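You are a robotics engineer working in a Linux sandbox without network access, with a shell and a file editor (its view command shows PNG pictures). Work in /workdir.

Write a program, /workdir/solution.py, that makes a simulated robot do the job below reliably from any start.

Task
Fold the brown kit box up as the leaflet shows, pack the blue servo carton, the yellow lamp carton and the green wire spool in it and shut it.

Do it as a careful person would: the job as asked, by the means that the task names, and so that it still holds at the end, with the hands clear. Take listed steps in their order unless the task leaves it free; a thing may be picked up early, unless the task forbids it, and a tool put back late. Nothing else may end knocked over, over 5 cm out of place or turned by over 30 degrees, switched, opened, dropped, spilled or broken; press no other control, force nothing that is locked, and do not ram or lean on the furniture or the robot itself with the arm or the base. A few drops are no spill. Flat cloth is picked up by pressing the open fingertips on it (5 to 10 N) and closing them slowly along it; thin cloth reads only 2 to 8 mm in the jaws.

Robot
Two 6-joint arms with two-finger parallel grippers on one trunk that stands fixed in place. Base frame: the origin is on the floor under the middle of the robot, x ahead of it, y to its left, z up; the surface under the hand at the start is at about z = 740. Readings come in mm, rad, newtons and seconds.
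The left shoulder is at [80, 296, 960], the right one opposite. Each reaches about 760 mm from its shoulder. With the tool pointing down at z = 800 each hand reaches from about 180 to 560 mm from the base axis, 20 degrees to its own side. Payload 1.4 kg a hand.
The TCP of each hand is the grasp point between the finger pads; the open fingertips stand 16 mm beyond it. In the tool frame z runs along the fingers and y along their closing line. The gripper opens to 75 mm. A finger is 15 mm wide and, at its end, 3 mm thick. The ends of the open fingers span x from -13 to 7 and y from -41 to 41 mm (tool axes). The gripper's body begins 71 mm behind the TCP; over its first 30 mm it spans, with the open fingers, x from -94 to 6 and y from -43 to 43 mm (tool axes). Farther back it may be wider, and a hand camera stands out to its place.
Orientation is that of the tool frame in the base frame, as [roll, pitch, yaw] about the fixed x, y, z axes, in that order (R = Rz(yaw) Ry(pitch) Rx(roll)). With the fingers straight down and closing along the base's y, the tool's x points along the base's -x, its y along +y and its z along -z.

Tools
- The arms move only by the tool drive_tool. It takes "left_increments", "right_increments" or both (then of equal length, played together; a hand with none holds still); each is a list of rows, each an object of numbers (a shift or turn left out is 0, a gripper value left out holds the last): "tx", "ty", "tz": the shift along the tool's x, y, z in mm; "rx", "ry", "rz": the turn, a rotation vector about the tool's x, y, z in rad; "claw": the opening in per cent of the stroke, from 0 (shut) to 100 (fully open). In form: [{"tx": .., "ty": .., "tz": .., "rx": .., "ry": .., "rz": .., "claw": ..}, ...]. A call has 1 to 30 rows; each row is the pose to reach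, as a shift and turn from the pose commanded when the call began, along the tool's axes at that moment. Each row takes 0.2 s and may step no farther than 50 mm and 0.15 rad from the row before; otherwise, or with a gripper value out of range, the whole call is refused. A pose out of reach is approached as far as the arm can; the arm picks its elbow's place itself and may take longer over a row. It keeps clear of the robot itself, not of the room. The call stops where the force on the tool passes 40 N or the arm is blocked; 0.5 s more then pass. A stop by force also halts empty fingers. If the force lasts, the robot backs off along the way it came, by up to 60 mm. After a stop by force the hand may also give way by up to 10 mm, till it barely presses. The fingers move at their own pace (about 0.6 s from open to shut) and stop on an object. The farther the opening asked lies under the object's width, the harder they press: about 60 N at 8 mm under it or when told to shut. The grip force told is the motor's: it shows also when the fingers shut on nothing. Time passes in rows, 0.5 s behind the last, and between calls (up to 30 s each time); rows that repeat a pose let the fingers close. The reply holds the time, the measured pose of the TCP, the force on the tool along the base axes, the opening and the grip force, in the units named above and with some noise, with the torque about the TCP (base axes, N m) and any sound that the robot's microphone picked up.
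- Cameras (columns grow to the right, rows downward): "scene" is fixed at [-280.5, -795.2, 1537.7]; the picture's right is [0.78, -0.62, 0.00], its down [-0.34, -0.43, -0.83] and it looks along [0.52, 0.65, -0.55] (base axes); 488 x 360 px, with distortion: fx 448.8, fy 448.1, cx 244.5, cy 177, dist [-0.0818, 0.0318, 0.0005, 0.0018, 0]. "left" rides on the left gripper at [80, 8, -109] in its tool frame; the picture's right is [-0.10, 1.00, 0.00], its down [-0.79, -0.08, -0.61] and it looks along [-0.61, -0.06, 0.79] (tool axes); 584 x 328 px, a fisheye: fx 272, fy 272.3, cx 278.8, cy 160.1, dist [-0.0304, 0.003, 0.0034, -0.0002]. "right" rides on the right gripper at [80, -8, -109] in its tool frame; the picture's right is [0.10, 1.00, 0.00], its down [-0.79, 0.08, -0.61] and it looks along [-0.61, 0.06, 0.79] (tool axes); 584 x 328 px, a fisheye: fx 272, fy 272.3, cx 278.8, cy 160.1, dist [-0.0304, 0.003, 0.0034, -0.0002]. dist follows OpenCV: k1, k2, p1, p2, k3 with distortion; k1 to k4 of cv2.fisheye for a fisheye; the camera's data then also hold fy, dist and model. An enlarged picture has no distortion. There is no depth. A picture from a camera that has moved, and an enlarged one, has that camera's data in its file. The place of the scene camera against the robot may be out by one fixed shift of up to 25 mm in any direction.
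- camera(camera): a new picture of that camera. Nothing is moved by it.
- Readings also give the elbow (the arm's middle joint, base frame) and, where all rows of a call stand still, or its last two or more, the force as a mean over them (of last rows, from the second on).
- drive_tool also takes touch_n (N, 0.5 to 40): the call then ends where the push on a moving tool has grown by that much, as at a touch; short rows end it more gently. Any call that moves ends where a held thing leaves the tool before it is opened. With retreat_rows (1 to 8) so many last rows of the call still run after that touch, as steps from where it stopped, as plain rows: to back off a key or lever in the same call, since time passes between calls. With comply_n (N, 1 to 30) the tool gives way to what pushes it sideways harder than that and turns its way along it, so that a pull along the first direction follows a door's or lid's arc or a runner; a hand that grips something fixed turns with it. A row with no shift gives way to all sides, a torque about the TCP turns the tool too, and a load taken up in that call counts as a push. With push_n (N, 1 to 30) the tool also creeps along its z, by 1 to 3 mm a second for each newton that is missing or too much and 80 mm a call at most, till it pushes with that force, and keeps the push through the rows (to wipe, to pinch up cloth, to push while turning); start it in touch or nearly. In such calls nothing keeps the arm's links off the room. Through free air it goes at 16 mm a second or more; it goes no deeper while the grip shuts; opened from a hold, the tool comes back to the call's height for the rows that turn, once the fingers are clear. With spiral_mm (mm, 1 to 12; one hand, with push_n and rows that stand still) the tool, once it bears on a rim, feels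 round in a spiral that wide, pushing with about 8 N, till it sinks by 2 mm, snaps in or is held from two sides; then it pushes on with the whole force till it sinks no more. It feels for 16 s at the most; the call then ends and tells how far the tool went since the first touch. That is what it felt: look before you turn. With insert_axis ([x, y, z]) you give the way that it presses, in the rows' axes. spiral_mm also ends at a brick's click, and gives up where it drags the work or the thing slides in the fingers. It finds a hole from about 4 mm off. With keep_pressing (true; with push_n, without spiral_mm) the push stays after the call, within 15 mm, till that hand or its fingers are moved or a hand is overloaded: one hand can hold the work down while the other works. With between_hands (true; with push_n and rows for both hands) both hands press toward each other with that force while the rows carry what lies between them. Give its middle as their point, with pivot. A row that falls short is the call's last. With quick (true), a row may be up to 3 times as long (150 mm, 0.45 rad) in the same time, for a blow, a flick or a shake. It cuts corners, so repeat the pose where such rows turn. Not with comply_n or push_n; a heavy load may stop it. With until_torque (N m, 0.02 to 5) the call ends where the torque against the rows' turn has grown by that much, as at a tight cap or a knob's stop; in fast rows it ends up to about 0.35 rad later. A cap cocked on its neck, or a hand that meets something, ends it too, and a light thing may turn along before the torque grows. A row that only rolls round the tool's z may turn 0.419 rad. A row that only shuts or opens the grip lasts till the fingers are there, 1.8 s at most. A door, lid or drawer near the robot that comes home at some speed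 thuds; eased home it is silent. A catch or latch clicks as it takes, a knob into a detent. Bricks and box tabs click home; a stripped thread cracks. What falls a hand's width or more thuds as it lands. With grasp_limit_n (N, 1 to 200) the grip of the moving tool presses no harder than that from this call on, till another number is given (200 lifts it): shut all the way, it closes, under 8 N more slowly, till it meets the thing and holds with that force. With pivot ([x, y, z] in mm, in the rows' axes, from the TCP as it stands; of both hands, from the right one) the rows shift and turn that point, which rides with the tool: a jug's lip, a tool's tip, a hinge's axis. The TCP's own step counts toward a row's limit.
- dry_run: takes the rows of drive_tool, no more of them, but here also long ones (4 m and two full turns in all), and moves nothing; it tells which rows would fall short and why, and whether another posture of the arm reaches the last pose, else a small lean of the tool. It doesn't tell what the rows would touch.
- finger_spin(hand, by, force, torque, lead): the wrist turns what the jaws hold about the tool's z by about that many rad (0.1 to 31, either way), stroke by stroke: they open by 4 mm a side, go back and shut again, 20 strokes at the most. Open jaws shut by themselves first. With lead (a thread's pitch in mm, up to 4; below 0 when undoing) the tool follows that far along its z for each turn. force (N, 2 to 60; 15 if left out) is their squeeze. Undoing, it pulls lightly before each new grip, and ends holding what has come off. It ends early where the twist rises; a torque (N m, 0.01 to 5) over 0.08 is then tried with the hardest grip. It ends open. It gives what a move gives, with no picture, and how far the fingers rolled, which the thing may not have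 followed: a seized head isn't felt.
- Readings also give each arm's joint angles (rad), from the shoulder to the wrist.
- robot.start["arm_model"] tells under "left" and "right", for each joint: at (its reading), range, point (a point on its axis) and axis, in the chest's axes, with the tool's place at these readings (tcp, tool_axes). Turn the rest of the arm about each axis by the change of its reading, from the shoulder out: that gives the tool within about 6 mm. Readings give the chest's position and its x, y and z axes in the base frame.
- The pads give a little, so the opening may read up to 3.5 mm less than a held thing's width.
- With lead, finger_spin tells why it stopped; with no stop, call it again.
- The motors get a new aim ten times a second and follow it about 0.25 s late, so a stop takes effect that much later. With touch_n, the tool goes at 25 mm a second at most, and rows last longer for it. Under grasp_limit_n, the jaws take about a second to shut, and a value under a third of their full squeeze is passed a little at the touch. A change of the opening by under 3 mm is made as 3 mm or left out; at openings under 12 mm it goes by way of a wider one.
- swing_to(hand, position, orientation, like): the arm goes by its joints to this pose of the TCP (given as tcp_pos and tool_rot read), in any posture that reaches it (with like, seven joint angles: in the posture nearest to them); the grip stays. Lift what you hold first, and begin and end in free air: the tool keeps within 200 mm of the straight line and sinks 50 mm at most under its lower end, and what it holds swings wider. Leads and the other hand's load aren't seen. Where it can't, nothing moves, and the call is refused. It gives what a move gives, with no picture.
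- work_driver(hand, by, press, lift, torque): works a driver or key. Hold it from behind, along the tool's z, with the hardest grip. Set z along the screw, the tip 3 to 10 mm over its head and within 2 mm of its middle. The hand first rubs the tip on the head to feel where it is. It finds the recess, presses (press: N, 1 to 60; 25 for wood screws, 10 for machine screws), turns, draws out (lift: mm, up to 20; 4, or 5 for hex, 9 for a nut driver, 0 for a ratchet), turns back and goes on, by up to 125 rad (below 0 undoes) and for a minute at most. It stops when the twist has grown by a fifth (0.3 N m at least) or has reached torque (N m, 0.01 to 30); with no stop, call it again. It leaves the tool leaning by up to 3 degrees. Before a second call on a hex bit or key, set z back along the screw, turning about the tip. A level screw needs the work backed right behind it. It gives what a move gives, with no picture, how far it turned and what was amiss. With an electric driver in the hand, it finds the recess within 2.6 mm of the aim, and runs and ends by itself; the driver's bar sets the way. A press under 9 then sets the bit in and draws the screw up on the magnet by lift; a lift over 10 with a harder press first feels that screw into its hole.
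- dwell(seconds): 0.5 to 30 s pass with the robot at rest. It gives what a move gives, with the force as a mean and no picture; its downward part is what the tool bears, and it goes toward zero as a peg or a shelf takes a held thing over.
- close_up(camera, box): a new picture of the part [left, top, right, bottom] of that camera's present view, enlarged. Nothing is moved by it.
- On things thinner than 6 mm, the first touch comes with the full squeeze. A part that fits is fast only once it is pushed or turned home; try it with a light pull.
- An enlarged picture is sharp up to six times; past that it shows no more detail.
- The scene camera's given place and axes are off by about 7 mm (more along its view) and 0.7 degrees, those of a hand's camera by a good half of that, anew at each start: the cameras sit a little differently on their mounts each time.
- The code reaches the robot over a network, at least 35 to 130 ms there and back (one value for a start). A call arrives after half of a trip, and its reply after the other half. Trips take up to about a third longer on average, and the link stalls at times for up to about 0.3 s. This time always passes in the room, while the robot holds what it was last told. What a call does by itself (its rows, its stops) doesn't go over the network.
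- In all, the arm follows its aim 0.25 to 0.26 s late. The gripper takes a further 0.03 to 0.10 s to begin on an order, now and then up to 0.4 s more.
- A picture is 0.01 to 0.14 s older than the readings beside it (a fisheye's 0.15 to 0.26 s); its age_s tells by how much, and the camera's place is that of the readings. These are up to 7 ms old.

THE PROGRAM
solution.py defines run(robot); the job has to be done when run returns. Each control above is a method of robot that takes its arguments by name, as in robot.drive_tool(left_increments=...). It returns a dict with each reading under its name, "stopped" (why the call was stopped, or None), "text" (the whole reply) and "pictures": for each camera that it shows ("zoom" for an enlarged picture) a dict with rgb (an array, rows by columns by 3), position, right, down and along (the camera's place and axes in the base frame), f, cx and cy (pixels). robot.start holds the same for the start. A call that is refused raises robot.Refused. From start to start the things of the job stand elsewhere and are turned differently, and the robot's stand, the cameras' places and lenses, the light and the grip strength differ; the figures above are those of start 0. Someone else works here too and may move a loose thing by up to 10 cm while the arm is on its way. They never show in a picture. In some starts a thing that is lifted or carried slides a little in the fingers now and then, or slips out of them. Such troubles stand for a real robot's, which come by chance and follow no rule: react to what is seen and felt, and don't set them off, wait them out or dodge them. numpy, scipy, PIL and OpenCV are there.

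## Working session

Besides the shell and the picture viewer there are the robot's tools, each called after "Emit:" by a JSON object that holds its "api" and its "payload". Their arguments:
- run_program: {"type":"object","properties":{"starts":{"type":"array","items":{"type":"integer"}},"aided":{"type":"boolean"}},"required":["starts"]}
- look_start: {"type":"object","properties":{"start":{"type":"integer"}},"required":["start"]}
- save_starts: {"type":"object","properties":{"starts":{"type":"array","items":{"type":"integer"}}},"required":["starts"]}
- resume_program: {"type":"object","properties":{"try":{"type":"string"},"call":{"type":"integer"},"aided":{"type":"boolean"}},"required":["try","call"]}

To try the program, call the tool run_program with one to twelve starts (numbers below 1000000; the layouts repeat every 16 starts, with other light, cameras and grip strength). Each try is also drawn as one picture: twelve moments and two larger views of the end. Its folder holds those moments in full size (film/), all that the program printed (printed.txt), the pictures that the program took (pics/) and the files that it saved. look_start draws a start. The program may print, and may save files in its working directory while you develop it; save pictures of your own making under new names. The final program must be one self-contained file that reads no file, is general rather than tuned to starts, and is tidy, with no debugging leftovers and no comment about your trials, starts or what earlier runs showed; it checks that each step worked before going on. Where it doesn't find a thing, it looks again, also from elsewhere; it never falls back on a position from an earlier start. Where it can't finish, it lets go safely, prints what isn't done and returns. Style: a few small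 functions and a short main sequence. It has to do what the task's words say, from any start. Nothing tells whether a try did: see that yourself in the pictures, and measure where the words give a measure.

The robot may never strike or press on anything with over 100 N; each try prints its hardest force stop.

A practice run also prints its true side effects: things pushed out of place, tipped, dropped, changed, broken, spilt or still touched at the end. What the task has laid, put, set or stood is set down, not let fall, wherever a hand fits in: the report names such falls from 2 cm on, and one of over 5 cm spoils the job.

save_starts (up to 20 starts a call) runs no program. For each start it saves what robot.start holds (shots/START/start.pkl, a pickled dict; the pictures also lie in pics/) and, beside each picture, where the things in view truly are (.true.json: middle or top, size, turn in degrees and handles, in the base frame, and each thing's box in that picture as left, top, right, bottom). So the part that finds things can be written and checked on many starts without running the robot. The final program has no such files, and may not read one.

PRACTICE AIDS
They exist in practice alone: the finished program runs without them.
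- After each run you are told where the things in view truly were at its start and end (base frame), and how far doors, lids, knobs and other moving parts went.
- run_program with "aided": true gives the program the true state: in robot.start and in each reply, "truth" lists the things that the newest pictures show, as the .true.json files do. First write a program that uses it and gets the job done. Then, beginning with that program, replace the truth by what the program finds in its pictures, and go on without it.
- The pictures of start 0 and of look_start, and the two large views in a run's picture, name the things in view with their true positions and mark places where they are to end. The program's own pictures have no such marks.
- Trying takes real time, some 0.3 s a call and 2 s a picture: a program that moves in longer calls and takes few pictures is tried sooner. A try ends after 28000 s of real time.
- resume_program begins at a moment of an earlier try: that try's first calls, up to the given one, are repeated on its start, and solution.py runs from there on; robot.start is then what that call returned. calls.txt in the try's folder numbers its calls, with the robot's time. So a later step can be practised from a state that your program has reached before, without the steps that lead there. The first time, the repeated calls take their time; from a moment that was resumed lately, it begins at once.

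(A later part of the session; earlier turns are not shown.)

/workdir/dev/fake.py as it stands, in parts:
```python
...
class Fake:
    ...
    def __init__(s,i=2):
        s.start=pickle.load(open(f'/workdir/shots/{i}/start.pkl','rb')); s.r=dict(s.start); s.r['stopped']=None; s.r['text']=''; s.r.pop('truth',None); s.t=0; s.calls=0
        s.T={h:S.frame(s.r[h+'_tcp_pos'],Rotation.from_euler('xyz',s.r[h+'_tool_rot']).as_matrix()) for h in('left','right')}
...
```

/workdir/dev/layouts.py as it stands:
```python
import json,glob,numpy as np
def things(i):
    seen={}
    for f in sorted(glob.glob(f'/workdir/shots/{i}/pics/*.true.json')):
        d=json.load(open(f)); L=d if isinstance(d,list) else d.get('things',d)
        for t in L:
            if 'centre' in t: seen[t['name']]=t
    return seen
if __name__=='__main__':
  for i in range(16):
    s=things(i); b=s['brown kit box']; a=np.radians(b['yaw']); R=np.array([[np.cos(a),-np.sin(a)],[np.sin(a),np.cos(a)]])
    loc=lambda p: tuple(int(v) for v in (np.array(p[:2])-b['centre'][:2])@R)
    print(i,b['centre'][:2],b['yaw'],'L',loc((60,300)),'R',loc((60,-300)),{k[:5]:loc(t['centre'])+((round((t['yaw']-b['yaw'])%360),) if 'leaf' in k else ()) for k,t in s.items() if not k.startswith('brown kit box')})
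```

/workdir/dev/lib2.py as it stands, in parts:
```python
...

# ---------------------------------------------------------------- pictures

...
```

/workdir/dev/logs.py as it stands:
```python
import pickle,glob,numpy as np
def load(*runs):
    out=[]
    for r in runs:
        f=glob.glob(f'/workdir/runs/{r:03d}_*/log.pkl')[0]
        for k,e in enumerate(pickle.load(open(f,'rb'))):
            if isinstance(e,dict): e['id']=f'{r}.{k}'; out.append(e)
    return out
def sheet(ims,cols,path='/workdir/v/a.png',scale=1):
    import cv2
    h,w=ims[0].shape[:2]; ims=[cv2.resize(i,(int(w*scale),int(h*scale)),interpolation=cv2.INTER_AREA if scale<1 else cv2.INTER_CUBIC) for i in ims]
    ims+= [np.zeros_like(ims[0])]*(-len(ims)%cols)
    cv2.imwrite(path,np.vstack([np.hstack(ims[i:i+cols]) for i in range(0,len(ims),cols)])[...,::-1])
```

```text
truly, at the start (base frame, mm): brown kit box middle [330.0, 0.0, 741.0], turned 154.0 degrees; blue servo carton middle [562.0, 170.0, 751.0], turned 124.0 degrees; brown kit box inside top [329.0, -1.0, 743.0], turned 154.0 degrees; yellow lamp carton middle [436.0, 298.0, 750.0], turned -97.0 degrees; green wire spool middle [446.0, 217.0, 751.0], turned -89.0 degrees; brown kit box right side middle [226.0, 51.0, 741.0], turned to 0.0 degrees (shut 90.0, open 0.0); brown kit box back wall middle [283.0, -95.0, 741.0], turned to -0.0 degrees (shut 90.0, open 0.0); brown kit box right back ear middle [180.0, -43.0, 741.0], turned to 0.0 degrees (shut 90.0, open 0.0); brown kit box front wall middle [377.0, 95.0, 741.0], turned to -0.0 degrees (shut 90.0, open 0.0); brown kit box right front ear middle [274.0, 148.0, 741.0], turned to -0.0 degrees (shut 90.0, open 0.0); brown kit box left side middle [434.0, -51.0, 741.0], turned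 to 0.0 degrees (shut 90.0, open 0.0); brown kit box lid middle [238.0, -185.0, 741.0], turned to 0.0 degrees (shut 90.0, open 0.0); brown kit box wall top middle [389.0, 119.0, 741.0], turned to -0.0 degrees (shut 90.0, open 0.0); brown kit box left back ear middle [387.0, -145.0, 741.0], turned to 0.0 degrees (shut 90.0, open 0.0); brown kit box right lid wing middle [143.0, -141.0, 741.0], turned to 0.0 degrees (shut 90.0, open 0.0); brown kit box inner wall middle [401.0, 144.0, 741.0], turned to 0.0 degrees (shut 90.0, open 0.0)
truly, at the end (base frame, mm): brown kit box middle [330.0, 0.0, 741.0], turned 154.0 degrees; blue servo carton middle [562.0, 170.0, 751.0], turned 124.0 degrees; brown kit box inside top [329.0, -1.0, 743.0], turned 154.0 degrees; yellow lamp carton middle [436.0, 298.0, 750.0], turned -97.0 degrees; green wire spool middle [446.0, 217.0, 751.0], turned -89.0 degrees; brown kit box right front ear middle [274.0, 148.0, 741.0], turned to -0.0 degrees (shut 90.0, open 0.0); brown kit box inner wall middle [401.0, 144.0, 741.0], turned to 0.0 degrees (shut 90.0, open 0.0); brown kit box wall top middle [389.0, 119.0, 741.0], turned to -0.0 degrees (shut 90.0, open 0.0); brown kit box front wall middle [377.0, 95.0, 741.0], turned to -0.0 degrees (shut 90.0, open 0.0); brown kit box right side middle [226.0, 51.0, 741.0], turned to 0.0 degrees (shut 90.0, open 0.0); brown kit box left front ear middle [481.0, 45.0, 741.0], turned to -0.0 degrees (shut 90.0, open 0.0); brown kit box lid flap middle [196.0, -271.0, 741.0], turned to 0.0 degrees (shut 90.0, open 0.0); brown kit box left lid wing middle [332.0, -234.0, 741.0], turned to 0.0 degrees (shut 90.0, open 0.0); brown kit box right back ear middle [180.0, -43.0, 741.0], turned to 0.0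 degrees (shut 90.0, open 0.0); brown kit box left side middle [434.0, -51.0, 741.0], turned to 0.0 degrees (shut 90.0, open 0.0); brown kit box back wall middle [283.0, -95.0, 741.0], turned to -0.0 degrees (shut 90.0, open 0.0)
truly, parts that move: brown kit box right side turns from 90 (shut) to 0 (open) degrees: 0 at the start, 0 to 0 on the way, 0 at the end; brown kit box back wall turns from 90 (shut) to 0 (open) degrees: -0 at the start, -0 to -0 on the way, -0 at the end; brown kit box right back ear turns from 90 (shut) to 0 (open) degrees: 0 at the start, 0 to 0 on the way, 0 at the end; brown kit box front wall turns from 90 (shut) to 0 (open) degrees: -0 at the start, -0 to -0 on the way, -0 at the end; brown kit box right front ear turns from 90 (shut) to 0 (open) degrees: -0 at the start, -0 to -0 on the way, -0 at the end; brown kit box left side turns from 90 (shut) to 0 (open) degrees: 0 at the start, 0 to 0 on the way, 0 at the end; brown kit box lid turns from 90 (shut) to 0 (open) degrees: 0 at the start, 0 to 0 on the way, 0 at the end; brown kit box wall top turns from 90 (shut) to 0 (open) degrees: -0 at the start, -0 to -0 on the way, -0 at the end
  SAYS 0.8 left hand out of reach, approached as far as the arm can: row 1 (row 1: joint 4 at its end (1 is at the shoulder); short by 32.0 mm and 0.0 rad)
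  SAYS 1.8 right hand out of reach, approached as far as the arm can: row 2 (row 2: joint 4 at its end (1 is at the shoulder); short by 21.0 mm and 0.0 rad)
  SAYS 5.0 right hand out of reach, approached as far as the arm can: row 13 (row 13: joint 4 at its end (1 is at the shoulder); short by 34.0 mm and 0.07 rad)
  SAYS 7.3 right hand out of reach, approached as far as the arm can: row 8 (row 8: joint 4 at its end (1 is at the shoulder); short by 11.0 mm and 0.052 rad)
  SAYS 9.1 right hand out of reach, approached as far as the arm can: row 6 (row 6: joint 4 at its end (1 is at the shoulder); short by 10.0 mm and 0.052 rad)
TROUBLE the right arm is blocked

start 7: the program ran to its end; ended at 8 s after 5 calls; force stops 0; side effects: none; picture: runs/056_start7/film.png
truly, at the start (base frame, mm): brown kit box middle [428.0, -64.0, 741.0], turned 141.0 degrees; blue servo carton middle [525.0, 281.0, 751.0], turned -162.0 degrees; brown kit box inside top [426.0, -66.0, 743.0], turned 141.0 degrees; yellow lamp carton middle [551.0, 189.0, 750.0], turned -81.0 degrees; green wire spool middle [699.0, 155.0, 751.0], turned -24.0 degrees; brown kit box right back ear middle [272.0, -74.0, 741.0], turned to 0.0 degrees (shut 90.0, open 0.0); brown kit box back wall middle [361.0, -147.0, 741.0], turned to -0.0 degrees (shut 90.0, open 0.0); brown kit box right side middle [337.0, 8.0, 741.0], turned to 0.0 degrees (shut 90.0, open 0.0); brown kit box right lid wing middle [214.0, -162.0, 741.0], turned to 0.0 degrees (shut 90.0, open 0.0); brown kit box lid middle [298.0, -225.0, 741.0], turned to -0.0 degrees (shut 90.0, open 0.0); brown kit box left back ear middle [452.0, -219.0, 741.0], turned to 0.0 degrees (shut 90.0, open 0.0); brown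 kit box right front ear middle [405.0, 92.0, 741.0], turned to -0.0 degrees (shut 90.0, open 0.0); brown kit box left lid wing middle [379.0, -294.0, 741.0], turned to 0.0 degrees (shut 90.0, open 0.0); brown kit box left side middle [518.0, -137.0, 741.0], turned to 0.0 degrees (shut 90.0, open 0.0); brown kit box lid flap middle [238.0, -300.0, 741.0], turned to 0.0 degrees (shut 90.0, open 0.0); brown kit box front wall middle [494.0, 18.0, 741.0], turned to -0.0 degrees (shut 90.0, open 0.0)
truly, at the end (base frame, mm): brown kit box middle [428.0, -64.0, 741.0], turned 141.0 degrees; blue servo carton middle [525.0, 281.0, 751.0], turned -162.0 degrees; brown kit box inside top [426.0, -66.0, 743.0], turned 141.0 degrees; yellow lamp carton middle [551.0, 189.0, 750.0], turned -81.0 degrees; green wire spool middle [699.0, 155.0, 751.0], turned -24.0 degrees; brown kit box right front ear middle [405.0, 92.0, 741.0], turned to -0.0 degrees (shut 90.0, open 0.0); brown kit box inner wall middle [528.0, 60.0, 741.0], turned to -0.0 degrees (shut 90.0, open 0.0); brown kit box lid flap middle [238.0, -300.0, 741.0], turned to 0.0 degrees (shut 90.0, open 0.0); brown kit box right side middle [337.0, 8.0, 741.0], turned to 0.0 degrees (shut 90.0, open 0.0); brown kit box wall top middle [511.0, 39.0, 741.0], turned to -0.0 degrees (shut 90.0, open 0.0); brown kit box left lid wing middle [379.0, -294.0, 741.0], turned to 0.0 degrees (shut 90.0, open 0.0); brown kit box front wall middle [494.0, 18.0, 741.0], turned to -0.0 degrees (shut 90.0, open 0.0); brown kit box lid middle [298.0, -225.0, 741.0], turned to -0.0 degrees (shut 90.0, open 0.0)
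truly, parts that move: brown kit box right back ear turns from 90 (shut) to 0 (open) degrees: 0 at the start, 0 to 0 on the way, 0 at the end; brown kit box back wall turns from 90 (shut) to 0 (open) degrees: -0 at the start, -0 to -0 on the way, -0 at the end; brown kit box right side turns from 90 (shut) to 0 (open) degrees: 0 at the start, 0 to 0 on the way, 0 at the end; brown kit box right lid wing turns from 90 (shut) to 0 (open) degrees: 0 at the start, 0 to 0 on the way, 0 at the end; brown kit box lid turns from 90 (shut) to 0 (open) degrees: -0 at the start, -0 to -0 on the way, -0 at the end; brown kit box left back ear turns from 90 (shut) to 0 (open) degrees: 0 at the start, 0 to 0 on the way, 0 at the end; brown kit box right front ear turns from 90 (shut) to 0 (open) degrees: -0 at the start, -0 to -0 on the way, -0 at the end; brown kit box left lid wing turns from 90 (shut) to 0 (open) degrees: 0 at the start, 0 to 0 on the way, 0 at the end
  SAYS 1.0 left hand out of reach, approached as far as the arm can: row 2 (row 2: joint 4 at its end (1 is at the shoulder); short by 9.0 mm and 0.0 rad)
  SAYS 2.0 right hand out of reach, approached as far as the arm can: row 2 (row 2: joint 4 at its end (1 is at the shoulder); short by 8.0 mm and 0.0 rad)
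  SAYS 4.7 right hand out of reach, approached as far as the arm can: row 10 (row 10: joint 4 at its end (1 is at the shoulder); short by 32.0 mm and 0.087 rad)
  SAYS 6.5 right hand out of reach, approached as far as the arm can: row 6 (row 6: joint 4 at its end (1 is at the shoulder); short by 12.0 mm and 0.052 rad)
  SAYS 8.3 right hand out of reach, approached as far as the arm can: row 6 (row 6: joint 4 at its end (1 is at the shoulder); short by 8.0 mm and 0.035 rad)
TROUBLE the right arm is blocked

start 9: the program ran to its end; ended at 9 s after 5 calls; force stops 0; side effects: none; picture: runs/056_start9/film.png
truly, at the start (base frame, mm): brown kit box middle [470.0, -26.0, 741.0], turned -171.0 degrees; blue servo carton middle [461.0, 300.0, 751.0], turned 50.0 degrees; brown kit box inside top [470.0, -27.0, 743.0], turned -171.0 degrees; yellow lamp carton middle [625.0, 320.0, 750.0], turned 55.0 degrees; green wire spool middle [596.0, 184.0, 751.0], turned -4.0 degrees; brown kit box right side middle [355.0, -43.0, 741.0], turned to 0.0 degrees (shut 90.0, open 0.0); brown kit box right front ear middle [339.0, 63.0, 741.0], turned to -0.0 degrees (shut 90.0, open 0.0); brown kit box right back ear middle [372.0, -147.0, 741.0], turned to 0.0 degrees (shut 90.0, open 0.0); brown kit box front wall middle [453.0, 79.0, 741.0], turned to -0.0 degrees (shut 90.0, open 0.0); folded orange t-shirt middle [41.0, 588.0, 771.0], turned 1.0 degrees; brown kit box wall top middle [449.0, 106.0, 741.0], turned to -0.0 degrees (shut 90.0, open 0.0); folded orange t-shirt middle [38.0, 580.0, 750.0], turned -1.0 degrees; brown kit box back wall middle [486.0, -130.0, 741.0], turned to -0.0 degrees (shut 90.0, open 0.0); brown kit box inner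 wall middle [445.0, 133.0, 741.0], turned to 0.0 degrees (shut 90.0, open 0.0); brown kit box right lid wing middle [398.0, -249.0, 741.0], turned to 0.0 degrees (shut 90.0, open 0.0); brown kit box lid middle [502.0, -229.0, 741.0], turned to 0.0 degrees (shut 90.0, open 0.0)
truly, at the end (base frame, mm): brown kit box middle [470.0, -26.0, 741.0], turned -171.0 degrees; blue servo carton middle [461.0, 300.0, 751.0], turned 50.0 degrees; brown kit box inside top [470.0, -27.0, 743.0], turned -171.0 degrees; yellow lamp carton middle [625.0, 320.0, 750.0], turned 55.0 degrees; green wire spool middle [596.0, 184.0, 751.0], turned -4.0 degrees; folded orange t-shirt middle [41.0, 588.0, 771.0], turned 1.0 degrees; folded orange t-shirt middle [38.0, 580.0, 750.0], turned -1.0 degrees; brown kit box right lid wing middle [398.0, -249.0, 741.0], turned to 0.0 degrees (shut 90.0, open 0.0); brown kit box lid flap middle [517.0, -324.0, 741.0], turned to 0.0 degrees (shut 90.0, open 0.0)
truly, parts that move: brown kit box right side turns from 90 (shut) to 0 (open) degrees: 0 at the start, 0 to 0 on the way, 0 at the end; brown kit box right front ear turns from 90 (shut) to 0 (open) degrees: -0 at the start, -0 to -0 on the way, -0 at the end; brown kit box right back ear turns from 90 (shut) to 0 (open) degrees: 0 at the start, 0 to 0 on the way, 0 at the end; brown kit box front wall turns from 90 (shut) to 0 (open) degrees: -0 at the start, -0 to -0 on the way, -0 at the end; brown kit box wall top turns from 90 (shut) to 0 (open) degrees: -0 at the start, -0 to -0 on the way, -0 at the end; brown kit box back wall turns from 90 (shut) to 0 (open) degrees: -0 at the start, -0 to -0 on the way, -0 at the end; brown kit box inner wall turns from 90 (shut) to 0 (open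) degrees: 0 at the start, 0 to 0 on the way, 0 at the end; brown kit box right lid wing turns from 90 (shut) to 0 (open) degrees: 0 at the start, 0 to 0 on the way, 0 at the end
  SAYS 1.0 left hand out of reach, approached as far as the arm can: row 2 (row 2: joint 4 at its end (1 is at the shoulder); short by 33.0 mm and 0.0 rad)
  SAYS 2.0 right hand out of reach, approached as far as the arm can: row 2 (row 2: joint 4 at its end (1 is at the shoulder); short by 12.0 mm and 0.0 rad)
  SAYS 5.2 right hand out of reach, approached as far as the arm can: row 13 (row 13: joint 4 at its end (1 is at the shoulder); short by 36.0 mm and 0.087 rad)
  SAYS 7.4 right hand out of reach, approached as far as the arm can: row 8 (row 8: joint 4 at its end (1 is at the shoulder); short by 8.0 mm and 0.035 rad)
  SAYS 9.4 right hand out of reach, approached as far as the arm can: row 7 (row 7: joint 4 at its end (1 is at the shoulder); short by 9.0 mm and 0.035 rad)
TROUBLE the right arm is blocked

start 10: the program ran to its end; ended at 9 s after 5 calls; force stops 0; side effects: none; picture: runs/056_start10/film.png
truly, at the start (base frame, mm): brown kit box middle [427.0, -77.0, 741.0], turned 147.0 degrees; blue servo carton middle [511.0, 313.0, 751.0], turned -129.0 degrees; brown kit box inside top [426.0, -79.0, 743.0], turned 147.0 degrees; yellow lamp carton middle [604.0, 153.0, 750.0], turned 167.0 degrees; green wire spool middle [429.0, 167.0, 751.0], turned 92.0 degrees; brown kit box right back ear middle [273.0, -102.0, 741.0], turned to 0.0 degrees (shut 90.0, open 0.0); brown kit box right side middle [330.0, -14.0, 741.0], turned to 0.0 degrees (shut 90.0, open 0.0); brown kit box back wall middle [369.0, -166.0, 741.0], turned to -0.0 degrees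 (shut 90.0, open 0.0); brown kit box right lid wing middle [224.0, -194.0, 741.0], turned to 0.0 degrees (shut 90.0, open 0.0); brown kit box lid middle [314.0, -250.0, 741.0], turned to 0.0 degrees (shut 90.0, open 0.0); brown kit box right front ear middle [389.0, 76.0, 741.0], turned to -0.0 degrees (shut 90.0, open 0.0); brown kit box front wall middle [485.0, 11.0, 741.0], turned to -0.0 degrees (shut 90.0, open 0.0); brown kit box left back ear middle [466.0, -229.0, 741.0], turned to 0.0 degrees (shut 90.0, open 0.0); brown kit box left side middle [523.0, -141.0, 741.0], turned to 0.0 degrees (shut 90.0, open 0.0); brown kit box wall top middle [500.0, 34.0, 741.0], turned to -0.0 degrees (shut 90.0, open 0.0); brown kit box left lid wing middle [400.0, -310.0, 741.0], turned to 0.0 degrees (shut 90.0, open 0.0)
truly, at the end (base frame, mm): brown kit box middle [427.0, -77.0, 741.0], turned 147.0 degrees; blue servo carton middle [511.0, 313.0, 751.0], turned -129.0 degrees; brown kit box inside top [426.0, -79.0, 743.0], turned 147.0 degrees; yellow lamp carton middle [604.0, 153.0, 750.0], turned 167.0 degrees; green wire spool middle [429.0, 167.0, 751.0], turned 92.0 degrees; brown kit box right front ear middle [389.0, 76.0, 741.0], turned to -0.0 degrees (shut 90.0, open 0.0); brown kit box right side middle [330.0, -14.0, 741.0], turned to 0.0 degrees (shut 90.0, open 0.0); brown kit box lid flap middle [261.0, -330.0, 741.0], turned to 0.0 degrees (shut 90.0, open 0.0); brown kit box wall top middle [500.0, 34.0, 741.0], turned to -0.0 degrees (shut 90.0, open 0.0); brown kit box front wall middle [485.0, 11.0, 741.0], turned to -0.0 degrees (shut 90.0, open 0.0); brown kit box inner wall middle [515.0, 56.0, 741.0], turned to 0.0 degrees (shut 90.0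, open 0.0); brown kit box right back ear middle [273.0, -102.0, 741.0], turned to 0.0 degrees (shut 90.0, open 0.0); brown kit box left lid wing middle [400.0, -310.0, 741.0], turned to 0.0 degrees (shut 90.0, open 0.0); brown kit box lid middle [314.0, -250.0, 741.0], turned to 0.0 degrees (shut 90.0, open 0.0); brown kit box right lid wing middle [224.0, -194.0, 741.0], turned to 0.0 degrees (shut 90.0, open 0.0); brown kit box back wall middle [369.0, -166.0, 741.0], turned to -0.0 degrees (shut 90.0, open 0.0)
truly, parts that move: brown kit box right back ear turns from 90 (shut) to 0 (open) degrees: 0 at the start, 0 to 0 on the way, 0 at the end; brown kit box right side turns from 90 (shut) to 0 (open) degrees: 0 at the start, 0 to 0 on the way, 0 at the end; brown kit box back wall turns from 90 (shut) to 0 (open) degrees: -0 at the start, -0 to -0 on the way, -0 at the end; brown kit box right lid wing turns from 90 (shut) to 0 (open) degrees: 0 at the start, 0 to 0 on the way, 0 at the end; brown kit box lid turns from 90 (shut) to 0 (open) degrees: 0 at the start, 0 to 0 on the way, 0 at the end; brown kit box right front ear turns from 90 (shut) to 0 (open) degrees: -0 at the start, -0 to -0 on the way, -0 at the end; brown kit box front wall turns from 90 (shut) to 0 (open) degrees: -0 at the start, -0 to -0 on the way, -0 at the end; brown kit box left back ear turns from 90 (shut) to 0 (open) degrees: 0 at the start, 0 to 0 on the way, 0 at the end
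  SAYS 0.9 left hand out of reach, approached as far as the arm can: row 1 (row 1: joint 4 at its end (1 is at the shoulder); short by 30.0 mm and 0.0 rad)
  SAYS 1.9 right hand out of reach, approached as far as the arm can: row 2 (row 2: joint 4 at its end (1 is at the shoulder); short by 17.0 mm and 0.0 rad)
  SAYS 4.7 right hand out of reach, approached as far as the arm can: row 11 (row 11: joint 4 at its end (1 is at the shoulder); short by 33.0 mm and 0.087 rad)
  SAYS 6.7 right hand out of reach, approached as far as the arm can: row 6 (row 6: joint 4 at its end (1 is at the shoulder); short by 8.0 mm and 0.035 rad)
  SAYS 8.7 right hand out of reach, approached as far as the arm can: row 7 (row 7: joint 4 at its end (1 is at the shoulder); short by 9.0 mm and 0.035 rad)
TROUBLE the right arm is blocked

start 13: the program ran to its end; ended at 7 s after 5 calls; force stops 0; side effects: none; picture: runs/056_start13/film.png
truly, at the start (base frame, mm): brown kit box middle [274.0, -165.0, 741.0], turned 140.0 degrees; blue servo carton middle [517.0, -147.0, 751.0], turned -57.0 degrees; brown kit box inside top [273.0, -166.0, 743.0], turned 140.0 degrees; yellow lamp carton middle [533.0, 35.0, 750.0], turned 95.0 degrees; green wire spool middle [473.0, -219.0, 751.0], turned -54.0 degrees; brown kit box left side middle [363.0, -239.0, 741.0], turned to 0.0 degrees (shut 90.0, open 0.0); box leaflet middle [350.0, -481.0, 873.0], turned -144.0 degrees; brown kit box left back ear middle [295.0, -320.0, 741.0], turned to 0.0 degrees (shut 90.0, open 0.0); brown kit box right front ear middle [254.0, -8.0, 741.0], turned to -0.0 degrees (shut 90.0, open 0.0); brown kit box left front ear middle [432.0, -157.0, 741.0], turned to -0.0 degrees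 (shut 90.0, open 0.0); brown kit box wall top middle [359.0, -63.0, 741.0], turned to -0.0 degrees (shut 90.0, open 0.0); brown kit box front wall middle [342.0, -84.0, 741.0], turned to -0.0 degrees (shut 90.0, open 0.0); brown kit box inner wall middle [377.0, -42.0, 741.0], turned to 0.0 degrees (shut 90.0, open 0.0); brown kit box right side middle [185.0, -91.0, 741.0], turned to 0.0 degrees (shut 90.0, open 0.0); brown kit box back wall middle [206.0, -246.0, 741.0], turned to -0.0 degrees (shut 90.0, open 0.0); brown kit box left lid wing middle [220.0, -393.0, 741.0], turned to 0.0 degrees (shut 90.0, open 0.0)
truly, at the end (base frame, mm): brown kit box middle [274.0, -165.0, 741.0], turned 140.0 degrees; blue servo carton middle [517.0, -147.0, 751.0], turned -57.0 degrees; brown kit box inside top [273.0, -166.0, 743.0], turned 140.0 degrees; yellow lamp carton middle [533.0, 35.0, 750.0], turned 95.0 degrees; green wire spool middle [473.0, -219.0, 751.0], turned -54.0 degrees; brown kit box right front ear middle [254.0, -8.0, 741.0], turned to -0.0 degrees (shut 90.0, open 0.0); box leaflet middle [350.0, -481.0, 873.0], turned -144.0 degrees; brown kit box wall top middle [359.0, -63.0, 741.0], turned to -0.0 degrees (shut 90.0, open 0.0); brown kit box front wall middle [342.0, -84.0, 741.0], turned to -0.0 degrees (shut 90.0, open 0.0); brown kit box inner wall middle [377.0, -42.0, 741.0], turned to 0.0 degrees (shut 90.0, open 0.0); brown kit box right side middle [185.0, -91.0, 741.0], turned to 0.0 degrees (shut 90.0, open 0.0); brown kit box left front ear middle [432.0, -157.0, 741.0], turned to -0.0 degrees (shut 90.0, open 0.0); brown kit box right back ear middle [118.0, -171.0, 741.0], turned to 0.0 degrees (shut 90.0, open 0.0); brown kit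 box left lid wing middle [220.0, -393.0, 741.0], turned to 0.0 degrees (shut 90.0, open 0.0); brown kit box left back ear middle [295.0, -320.0, 741.0], turned to 0.0 degrees (shut 90.0, open 0.0); brown kit box back wall middle [206.0, -246.0, 741.0], turned to -0.0 degrees (shut 90.0, open 0.0)
truly, parts that move: brown kit box left side turns from 90 (shut) to 0 (open) degrees: 0 at the start, 0 to 0 on the way, 0 at the end; brown kit box left back ear turns from 90 (shut) to 0 (open) degrees: 0 at the start, 0 to 0 on the way, 0 at the end; brown kit box right front ear turns from 90 (shut) to 0 (open) degrees: -0 at the start, -0 to -0 on the way, -0 at the end; brown kit box left front ear turns from 90 (shut) to 0 (open) degrees: -0 at the start, -0 to -0 on the way, -0 at the end; brown kit box wall top turns from 90 (shut) to 0 (open) degrees: -0 at the start, -0 to -0 on the way, -0 at the end; brown kit box front wall turns from 90 (shut) to 0 (open) degrees: -0 at the start, -0 to -0 on the way, -0 at the end; brown kit box inner wall turns from 90 (shut) to 0 (open) degrees: 0 at the start, 0 to 0 on the way, 0 at the end; brown kit box right side turns from 90 (shut) to 0 (open) degrees: 0 at the start, 0 to 0 on the way, 0 at the end
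  SAYS 1.0 left hand out of reach, approached as far as the arm can: row 1 (row 1: joint 4 at its end (1 is at the shoulder); short by 12.0 mm and 0.0 rad)
  SAYS 2.0 right hand out of reach, approached as far as the arm can: row 2 (row 2: joint 4 at its end (1 is at the shoulder); short by 10.0 mm and 0.0 rad)
  SAYS 3.8 right hand out of reach, approached as far as the arm can: row 6 (row 6: joint 4 at its end (1 is at the shoulder); short by 14.0 mm and 0.052 rad)
  SAYS 5.2 right hand out of reach, approached as far as the arm can: row 4 (row 4: joint 4 at its end (1 is at the shoulder); short by 8.0 mm and 0.035 rad)
  SAYS 7.1 right hand out of reach, approached as far as the arm can: row 6 (row 6: joint 4 at its end (1 is at the shoulder); short by 10.0 mm and 0.052 rad)
TROUBLE the right arm is blocked

start 14: the program ran to its end; ended at 10 s after 5 calls; force stops 0; side effects: none; picture: runs/056_start14/film.png
truly, at the start (base frame, mm): brown kit box middle [446.0, 89.0, 741.0], turned 163.0 degrees; blue servo carton middle [598.0, 291.0, 751.0], turned 156.0 degrees; brown kit box inside top [445.0, 87.0, 743.0], turned 163.0 degrees; yellow lamp carton middle [733.0, 261.0, 750.0], turned 98.0 degrees; green wire spool middle [669.0, 389.0, 751.0], turned 15.0 degrees; brown kit box right back ear middle [304.0, 23.0, 741.0], turned to 0.0 degrees (shut 90.0, open 0.0); brown kit box right lid wing middle [282.0, -79.0, 741.0], turned to 0.0 degrees (shut 90.0, open 0.0); brown kit box right front ear middle [368.0, 226.0, 741.0], turned to -0.0 degrees (shut 90.0, open 0.0); brown kit box right side middle [335.0, 124.0, 741.0], turned to -0.0 degrees (shut 90.0, open 0.0); brown kit box back wall middle [414.0, -12.0, 741.0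], turned to -0.0 degrees (shut 90.0, open 0.0); brown kit box lid middle [384.0, -108.0, 741.0], turned to -0.0 degrees (shut 90.0, open 0.0); brown kit box inner wall middle [494.0, 241.0, 741.0], turned to 0.0 degrees (shut 90.0, open 0.0); brown kit box wall top middle [486.0, 216.0, 741.0], turned to -0.0 degrees (shut 90.0, open 0.0); brown kit box front wall middle [478.0, 190.0, 741.0], turned to -0.0 degrees (shut 90.0, open 0.0); brown kit box lid flap middle [355.0, -200.0, 741.0], turned to 0.0 degrees (shut 90.0, open 0.0); brown kit box left lid wing middle [483.0, -143.0, 741.0], turned to 0.0 degrees (shut 90.0, open 0.0)
truly, at the end (base frame, mm): brown kit box middle [446.0, 89.0, 741.0], turned 163.0 degrees; blue servo carton middle [598.0, 291.0, 751.0], turned 156.0 degrees; brown kit box inside top [445.0, 87.0, 743.0], turned 163.0 degrees; yellow lamp carton middle [733.0, 261.0, 750.0], turned 98.0 degrees; green wire spool middle [669.0, 389.0, 751.0], turned 15.0 degrees; brown kit box right front ear middle [368.0, 226.0, 741.0], turned to -0.0 degrees (shut 90.0, open 0.0); brown kit box inner wall middle [494.0, 241.0, 741.0], turned to 0.0 degrees (shut 90.0, open 0.0); brown kit box wall top middle [486.0, 216.0, 741.0], turned to -0.0 degrees (shut 90.0, open 0.0); brown kit box front wall middle [478.0, 190.0, 741.0], turned to -0.0 degrees (shut 90.0, open 0.0); brown kit box right side middle [335.0, 124.0, 741.0], turned to -0.0 degrees (shut 90.0, open 0.0); brown kit box left front ear middle [588.0, 157.0, 741.0], turned to -0.0 degrees (shut 90.0, open 0.0); brown kit box right back ear middle [304.0, 23.0, 741.0], turned to 0.0 degrees (shut 90.0, open 0.0); brown kit box lid flap middle [355.0, -200.0, 741.0], turned to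 0.0 degrees (shut 90.0, open 0.0); brown kit box left side middle [556.0, 54.0, 741.0], turned to 0.0 degrees (shut 90.0, open 0.0)
truly, parts that move: brown kit box right back ear turns from 90 (shut) to 0 (open) degrees: 0 at the start, 0 to 0 on the way, 0 at the end; brown kit box right lid wing turns from 90 (shut) to 0 (open) degrees: 0 at the start, 0 to 0 on the way, 0 at the end; brown kit box right front ear turns from 90 (shut) to 0 (open) degrees: -0 at the start, -0 to -0 on the way, -0 at the end; brown kit box right side turns from 90 (shut) to 0 (open) degrees: -0 at the start, -0 to -0 on the way, -0 at the end; brown kit box back wall turns from 90 (shut) to 0 (open) degrees: -0 at the start, -0 to -0 on the way, -0 at the end; brown kit box lid turns from 90 (shut) to 0 (open) degrees: -0 at the start, -0 to -0 on the way, -0 at the end; brown kit box inner wall turns from 90 (shut) to 0 (open) degrees: 0 at the start, 0 to 0 on the way, 0 at the end; brown kit box wall top turns from 90 (shut) to 0 (open) degrees: -0 at the start, -0 to -0 on the way, -0 at the end
  SAYS 1.0 left hand out of reach, approached as far as the arm can: row 2 (row 2: joint 4 at its end (1 is at the shoulder); short by 8.0 mm and 0.0 rad)
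  SAYS 2.1 right hand out of reach, approached as far as the arm can: row 2 (row 2: joint 4 at its end (1 is at the shoulder); short by 27.0 mm and 0.0 rad)
  SAYS 5.4 right hand out of reach, approached as far as the arm can: row 13 (row 13: joint 4 at its end (1 is at the shoulder); short by 37.0 mm and 0.087 rad)
  SAYS 7.7 right hand out of reach, approached as far as the arm can: row 8 (row 8: joint 4 at its end (1 is at the shoulder); short by 12.0 mm and 0.052 rad)
  SAYS 9.5 right hand out of reach, approached as far as the arm can: row 6 (row 6: joint 4 at its end (1 is at the shoulder); short by 10.0 mm and 0.052 rad)
TROUBLE the right arm is blocked

start 15: the program ran to its end; ended at 9 s after 5 calls; force stops 0; side effects: none; picture: runs/056_start15/film.png
truly, at the start (base frame, mm): brown kit box middle [453.0, 22.0, 741.0], turned 148.0 degrees; blue servo carton middle [695.0, 236.0, 751.0], turned 115.0 degrees; brown kit box inside top [452.0, 21.0, 743.0], turned 148.0 degrees; yellow lamp carton middle [394.0, 254.0, 750.0], turned -171.0 degrees; green wire spool middle [523.0, 308.0, 751.0], turned -109.0 degrees; brown kit box right back ear middle [300.0, -5.0, 741.0], turned to 0.0 degrees (shut 90.0, open 0.0); brown kit box right lid wing middle [253.0, -99.0, 741.0], turned to 0.0 degrees (shut 90.0, open 0.0); brown kit box right side middle [355.0, 84.0, 741.0], turned to 0.0 degrees (shut 90.0, open 0.0); brown kit box back wall middle [397.0, -67.0, 741.0], turned to -0.0 degrees (shut 90.0, open 0.0); brown kit box lid middle [344.0, -152.0, 741.0], turned to 0.0 degrees (shut 90.0, open 0.0); brown kit box right front ear middle [413.0, 175.0, 741.0], turned to -0.0 degrees (shut 90.0, open 0.0); brown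 kit box lid flap middle [292.0, -234.0, 741.0], turned to 0.0 degrees (shut 90.0, open 0.0); brown kit box left back ear middle [495.0, -128.0, 741.0], turned to 0.0 degrees (shut 90.0, open 0.0); brown kit box left lid wing middle [431.0, -211.0, 741.0], turned to 0.0 degrees (shut 90.0, open 0.0); brown kit box front wall middle [510.0, 112.0, 741.0], turned to -0.0 degrees (shut 90.0, open 0.0); brown kit box left side middle [551.0, -39.0, 741.0], turned to 0.0 degrees (shut 90.0, open 0.0)
truly, at the end (base frame, mm): brown kit box middle [453.0, 22.0, 741.0], turned 148.0 degrees; blue servo carton middle [695.0, 236.0, 751.0], turned 115.0 degrees; brown kit box inside top [452.0, 21.0, 743.0], turned 148.0 degrees; yellow lamp carton middle [394.0, 254.0, 750.0], turned -171.0 degrees; green wire spool middle [523.0, 308.0, 751.0], turned -109.0 degrees; brown kit box right front ear middle [413.0, 175.0, 741.0], turned to -0.0 degrees (shut 90.0, open 0.0); brown kit box right side middle [355.0, 84.0, 741.0], turned to 0.0 degrees (shut 90.0, open 0.0); brown kit box front wall middle [510.0, 112.0, 741.0], turned to -0.0 degrees (shut 90.0, open 0.0); brown kit box wall top middle [524.0, 135.0, 741.0], turned to -0.0 degrees (shut 90.0, open 0.0); brown kit box inner wall middle [538.0, 158.0, 741.0], turned to 0.0 degrees (shut 90.0, open 0.0); brown kit box right back ear middle [300.0, -5.0, 741.0], turned to 0.0 degrees (shut 90.0, open 0.0); brown kit box lid flap middle [292.0, -234.0, 741.0], turned to 0.0 degrees (shut 90.0, open 0.0); brown kit box back wall middle [397.0, -67.0, 741.0], turned to -0.0 degrees (shut 90.0, open 0.0); brown kit box left lid wing middle [431.0, -211.0, 741.0], turned to 0.0 degrees (shut 90.0, open 0.0)
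truly, parts that move: brown kit box right back ear turns from 90 (shut) to 0 (open) degrees: 0 at the start, 0 to 0 on the way, 0 at the end; brown kit box right lid wing turns from 90 (shut) to 0 (open) degrees: 0 at the start, 0 to 0 on the way, 0 at the end; brown kit box right side turns from 90 (shut) to 0 (open) degrees: 0 at the start, 0 to 0 on the way, 0 at the end; brown kit box back wall turns from 90 (shut) to 0 (open) degrees: -0 at the start, -0 to -0 on the way, -0 at the end; brown kit box lid turns from 90 (shut) to 0 (open) degrees: 0 at the start, 0 to 0 on the way, 0 at the end; brown kit box right front ear turns from 90 (shut) to 0 (open) degrees: -0 at the start, -0 to -0 on the way, -0 at the end; brown kit box lid flap turns from 90 (shut) to 0 (open) degrees: 0 at the start, 0 to 0 on the way, 0 at the end; brown kit box left back ear turns from 90 (shut) to 0 (open) degrees: 0 at the start, 0 to 0 on the way, 0 at the end
  SAYS 0.8 left hand out of reach, approached as far as the arm can: row 1 (row 1: joint 4 at its end (1 is at the shoulder); short by 5.0 mm and 0.0 rad)
  SAYS 1.8 right hand out of reach, approached as far as the arm can: row 2 (row 2: joint 4 at its end (1 is at the shoulder); short by 24.0 mm and 0.0 rad)
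  SAYS 5.0 right hand out of reach, approached as far as the arm can: row 13 (row 13: joint 4 at its end (1 is at the shoulder); short by 37.0 mm and 0.087 rad)
  SAYS 7.3 right hand out of reach, approached as far as the arm can: row 8 (row 8: joint 4 at its end (1 is at the shoulder); short by 8.0 mm and 0.035 rad)
  SAYS 9.3 right hand out of reach, approached as far as the arm can: row 7 (row 7: joint 4 at its end (1 is at the shoulder); short by 11.0 mm and 0.052 rad)
TROUBLE the right arm is blocked
```

```bash
cd /workdir; for r in $(ls -d runs/0* | tail -12); do echo $r $(ls -l --time-style=full-iso $r/{solution.py,log.pkl} | awk '{print substr($7,1,8)}'); done
```

```text
runs/056_start0 19:10:01 19:09:52
runs/056_start1 19:09:33 19:09:25
runs/056_start10 19:09:16 19:09:07
runs/056_start13 19:09:15 19:09:06
runs/056_start14 19:09:18 19:09:09
runs/056_start15 19:09:17 19:09:08
runs/056_start3 19:09:35 19:09:27
runs/056_start4 19:09:53 19:09:46
runs/056_start5 19:09:34 19:09:27
runs/056_start6 19:09:54 19:09:45
runs/056_start7 19:09:53 19:09:45
runs/056_start9 19:09:42 19:09:33
```

```bash
cd /workdir/dev; python3 - <<'EOF'
from logs import *
import cv2
ims=[]
for i in (0,1,4,6,9,12,13,14):
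    s=pickle.load(open(f'/workdir/shots/{i}/start.pkl','rb'))
    for c in ('left','right'):
        im=s['pictures'][c]['rgb'].copy(); cv2.putText(im,f'{i}{c[0]}',(5,20),0,.7,(255,255,0),2); ims.append(im)
sheet(ims,4,scale=.7)
EOF
```

```text
(no output)
```

View /workdir/v/a.png

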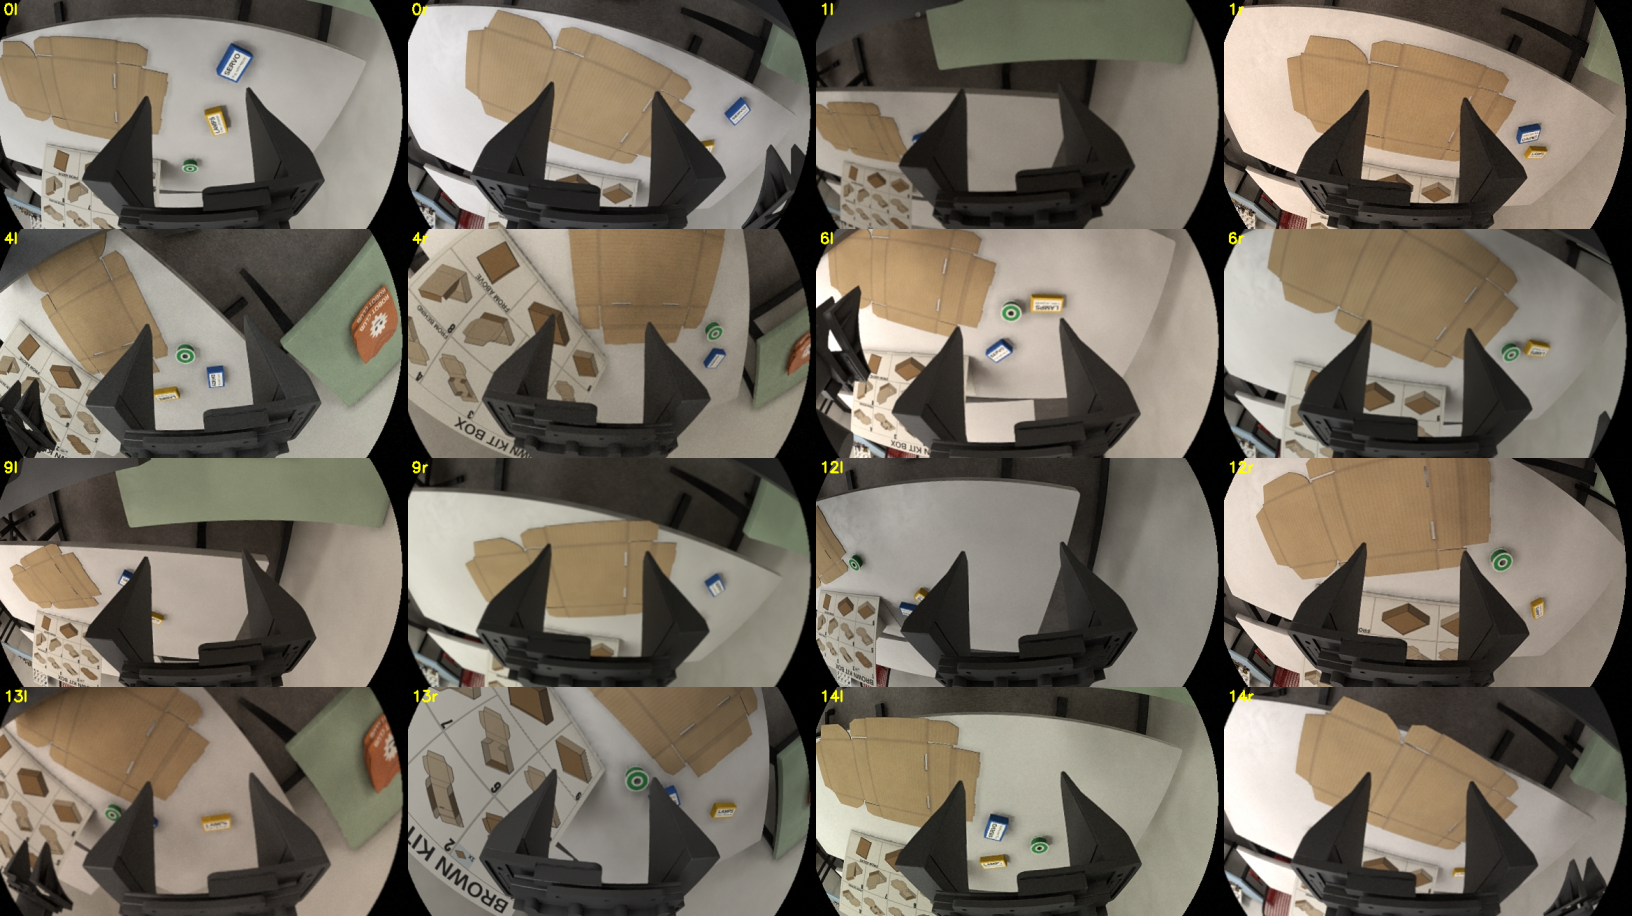

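```bash
cd /workdir/dev; cat > an20.py <<'EOF'
from logs import *
from lib2 import *
from layouts import things
import json
np.set_printoptions(precision=2,suppress=True,linewidth=200)
def grey_of(rgb):
    f=rgb.reshape(-1,3).astype(float)+1; lum=f.mean(1)
    g=np.median(f[(lum>np.median(lum))&(f[:,0]<1.35*f[:,2])&(f.max(1)<248)],0); return g/g.mean()
ims=[]
for i in range(16):
    s=pickle.load(open(f'/workdir/shots/{i}/start.pkl','rb')); out=[]
    for c in ('left','right'):
        p=s['pictures'][c]; g=grey_of(p['rgb']); f=cv2.blur(p['rgb'].astype('f4'),(3,3))/g+3
        rb,gr=np.log(f[...,0]/f[...,2]),np.log(f[...,1]/f[...,0]); lum=f.mean(-1)
        m=(rb>.25)&(rb<1.1)&(gr>-.4)&(gr<-.05)&(lum>25)
        n,lab,st,_=cv2.connectedComponentsWithStats(m.astype('u1')); k=1+st[1:,4].argmax(); M=lab==k
        out.append(f'{g} rb{np.percentile(rb[M],(10,50,90))} gr{np.percentile(gr[M],(10,90))}')
        if i in (1,4,6,13):
            im=np.clip(f*.6,0,255).astype('u1'); im[m]=(255,128,0); im[(rb<-.45)&(lum>25)]=(0,80,255); im[(rb>1.1)&(gr>-.5)&(lum>35)]=(255,255,0); im[(gr>.4)&(f[...,1]>1.1*f[...,2])&(lum>20)]=(0,255,0); ims.append(im)
    print(i,*out)
sheet(ims,3,scale=.8)
EOF
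python3 an20.py
```

```text
0 [1.03 1.01 0.96] rb[0.34 0.36 0.38] gr[-0.14 -0.13] [1.02 1.   0.98] rb[0.35 0.37 0.38] gr[-0.14 -0.12]
1 [1.08 1.01 0.91] rb[0.33 0.36 0.38] gr[-0.14 -0.12] [1.1 1.  0.9] rb[0.36 0.39 0.41] gr[-0.15 -0.13]
2 [1.03 1.   0.96] rb[0.35 0.37 0.39] gr[-0.14 -0.12] [1.06 1.   0.93] rb[0.35 0.38 0.39] gr[-0.14 -0.12]
3 [1.09 1.   0.91] rb[0.34 0.36 0.38] gr[-0.14 -0.12] [1.05 1.01 0.94] rb[0.36 0.38 0.4 ] gr[-0.15 -0.12]
4 [1.03 1.01 0.95] rb[0.35 0.39 0.41] gr[-0.16 -0.13] [1.07 1.01 0.92] rb[0.36 0.39 0.41] gr[-0.16 -0.14]
5 [1.08 1.   0.92] rb[0.36 0.39 0.42] gr[-0.16 -0.13] [1.04 1.01 0.94] rb[0.35 0.37 0.4 ] gr[-0.15 -0.12]
6 [1.07 1.   0.93] rb[0.34 0.37 0.39] gr[-0.15 -0.12] [1.03 1.01 0.96] rb[0.36 0.38 0.4 ] gr[-0.15 -0.12]
7 [1.04 1.   0.95] rb[0.36 0.39 0.4 ] gr[-0.15 -0.12] [1.05 1.   0.94] rb[0.37 0.39 0.41] gr[-0.15 -0.13]
8 [1.09 1.02 0.9 ] rb[0.35 0.38 0.41] gr[-0.15 -0.12] [1.04 1.02 0.94] rb[0.35 0.37 0.39] gr[-0.15 -0.13]
9 [1.08 1.01 0.91] rb[0.33 0.36 0.38] gr[-0.14 -0.12] [1.04 1.02 0.94] rb[0.36 0.39 0.41] gr[-0.15 -0.13]
10 [1.04 1.01 0.95] rb[0.34 0.37 0.38] gr[-0.14 -0.12] [1.09 1.   0.91] rb[0.37 0.39 0.4 ] gr[-0.15 -0.12]
11 [1.07 1.   0.93] rb[0.35 0.38 0.39] gr[-0.14 -0.12] [1.03 1.   0.97] rb[0.36 0.38 0.4 ] gr[-0.15 -0.12]
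12 [1.03 1.01 0.96] rb[0.34 0.38 0.4 ] gr[-0.15 -0.12] [1.07 1.   0.93] rb[0.37 0.39 0.41] gr[-0.16 -0.13]
13 [1.1  1.   0.91] rb[0.37 0.4  0.42] gr[-0.16 -0.13] [1.03 1.01 0.96] rb[0.37 0.39 0.41] gr[-0.16 -0.15]
14 [1.04 1.03 0.93] rb[0.35 0.38 0.4 ] gr[-0.14 -0.12] [1.05 1.   0.96] rb[0.35 0.37 0.39] gr[-0.14 -0.12]
15 [1.05 1.01 0.94] rb[0.34 0.36 0.38] gr[-0.14 -0.12] [1.03 1.   0.97] rb[0.35 0.38 0.39] gr[-0.14 -0.13]
```

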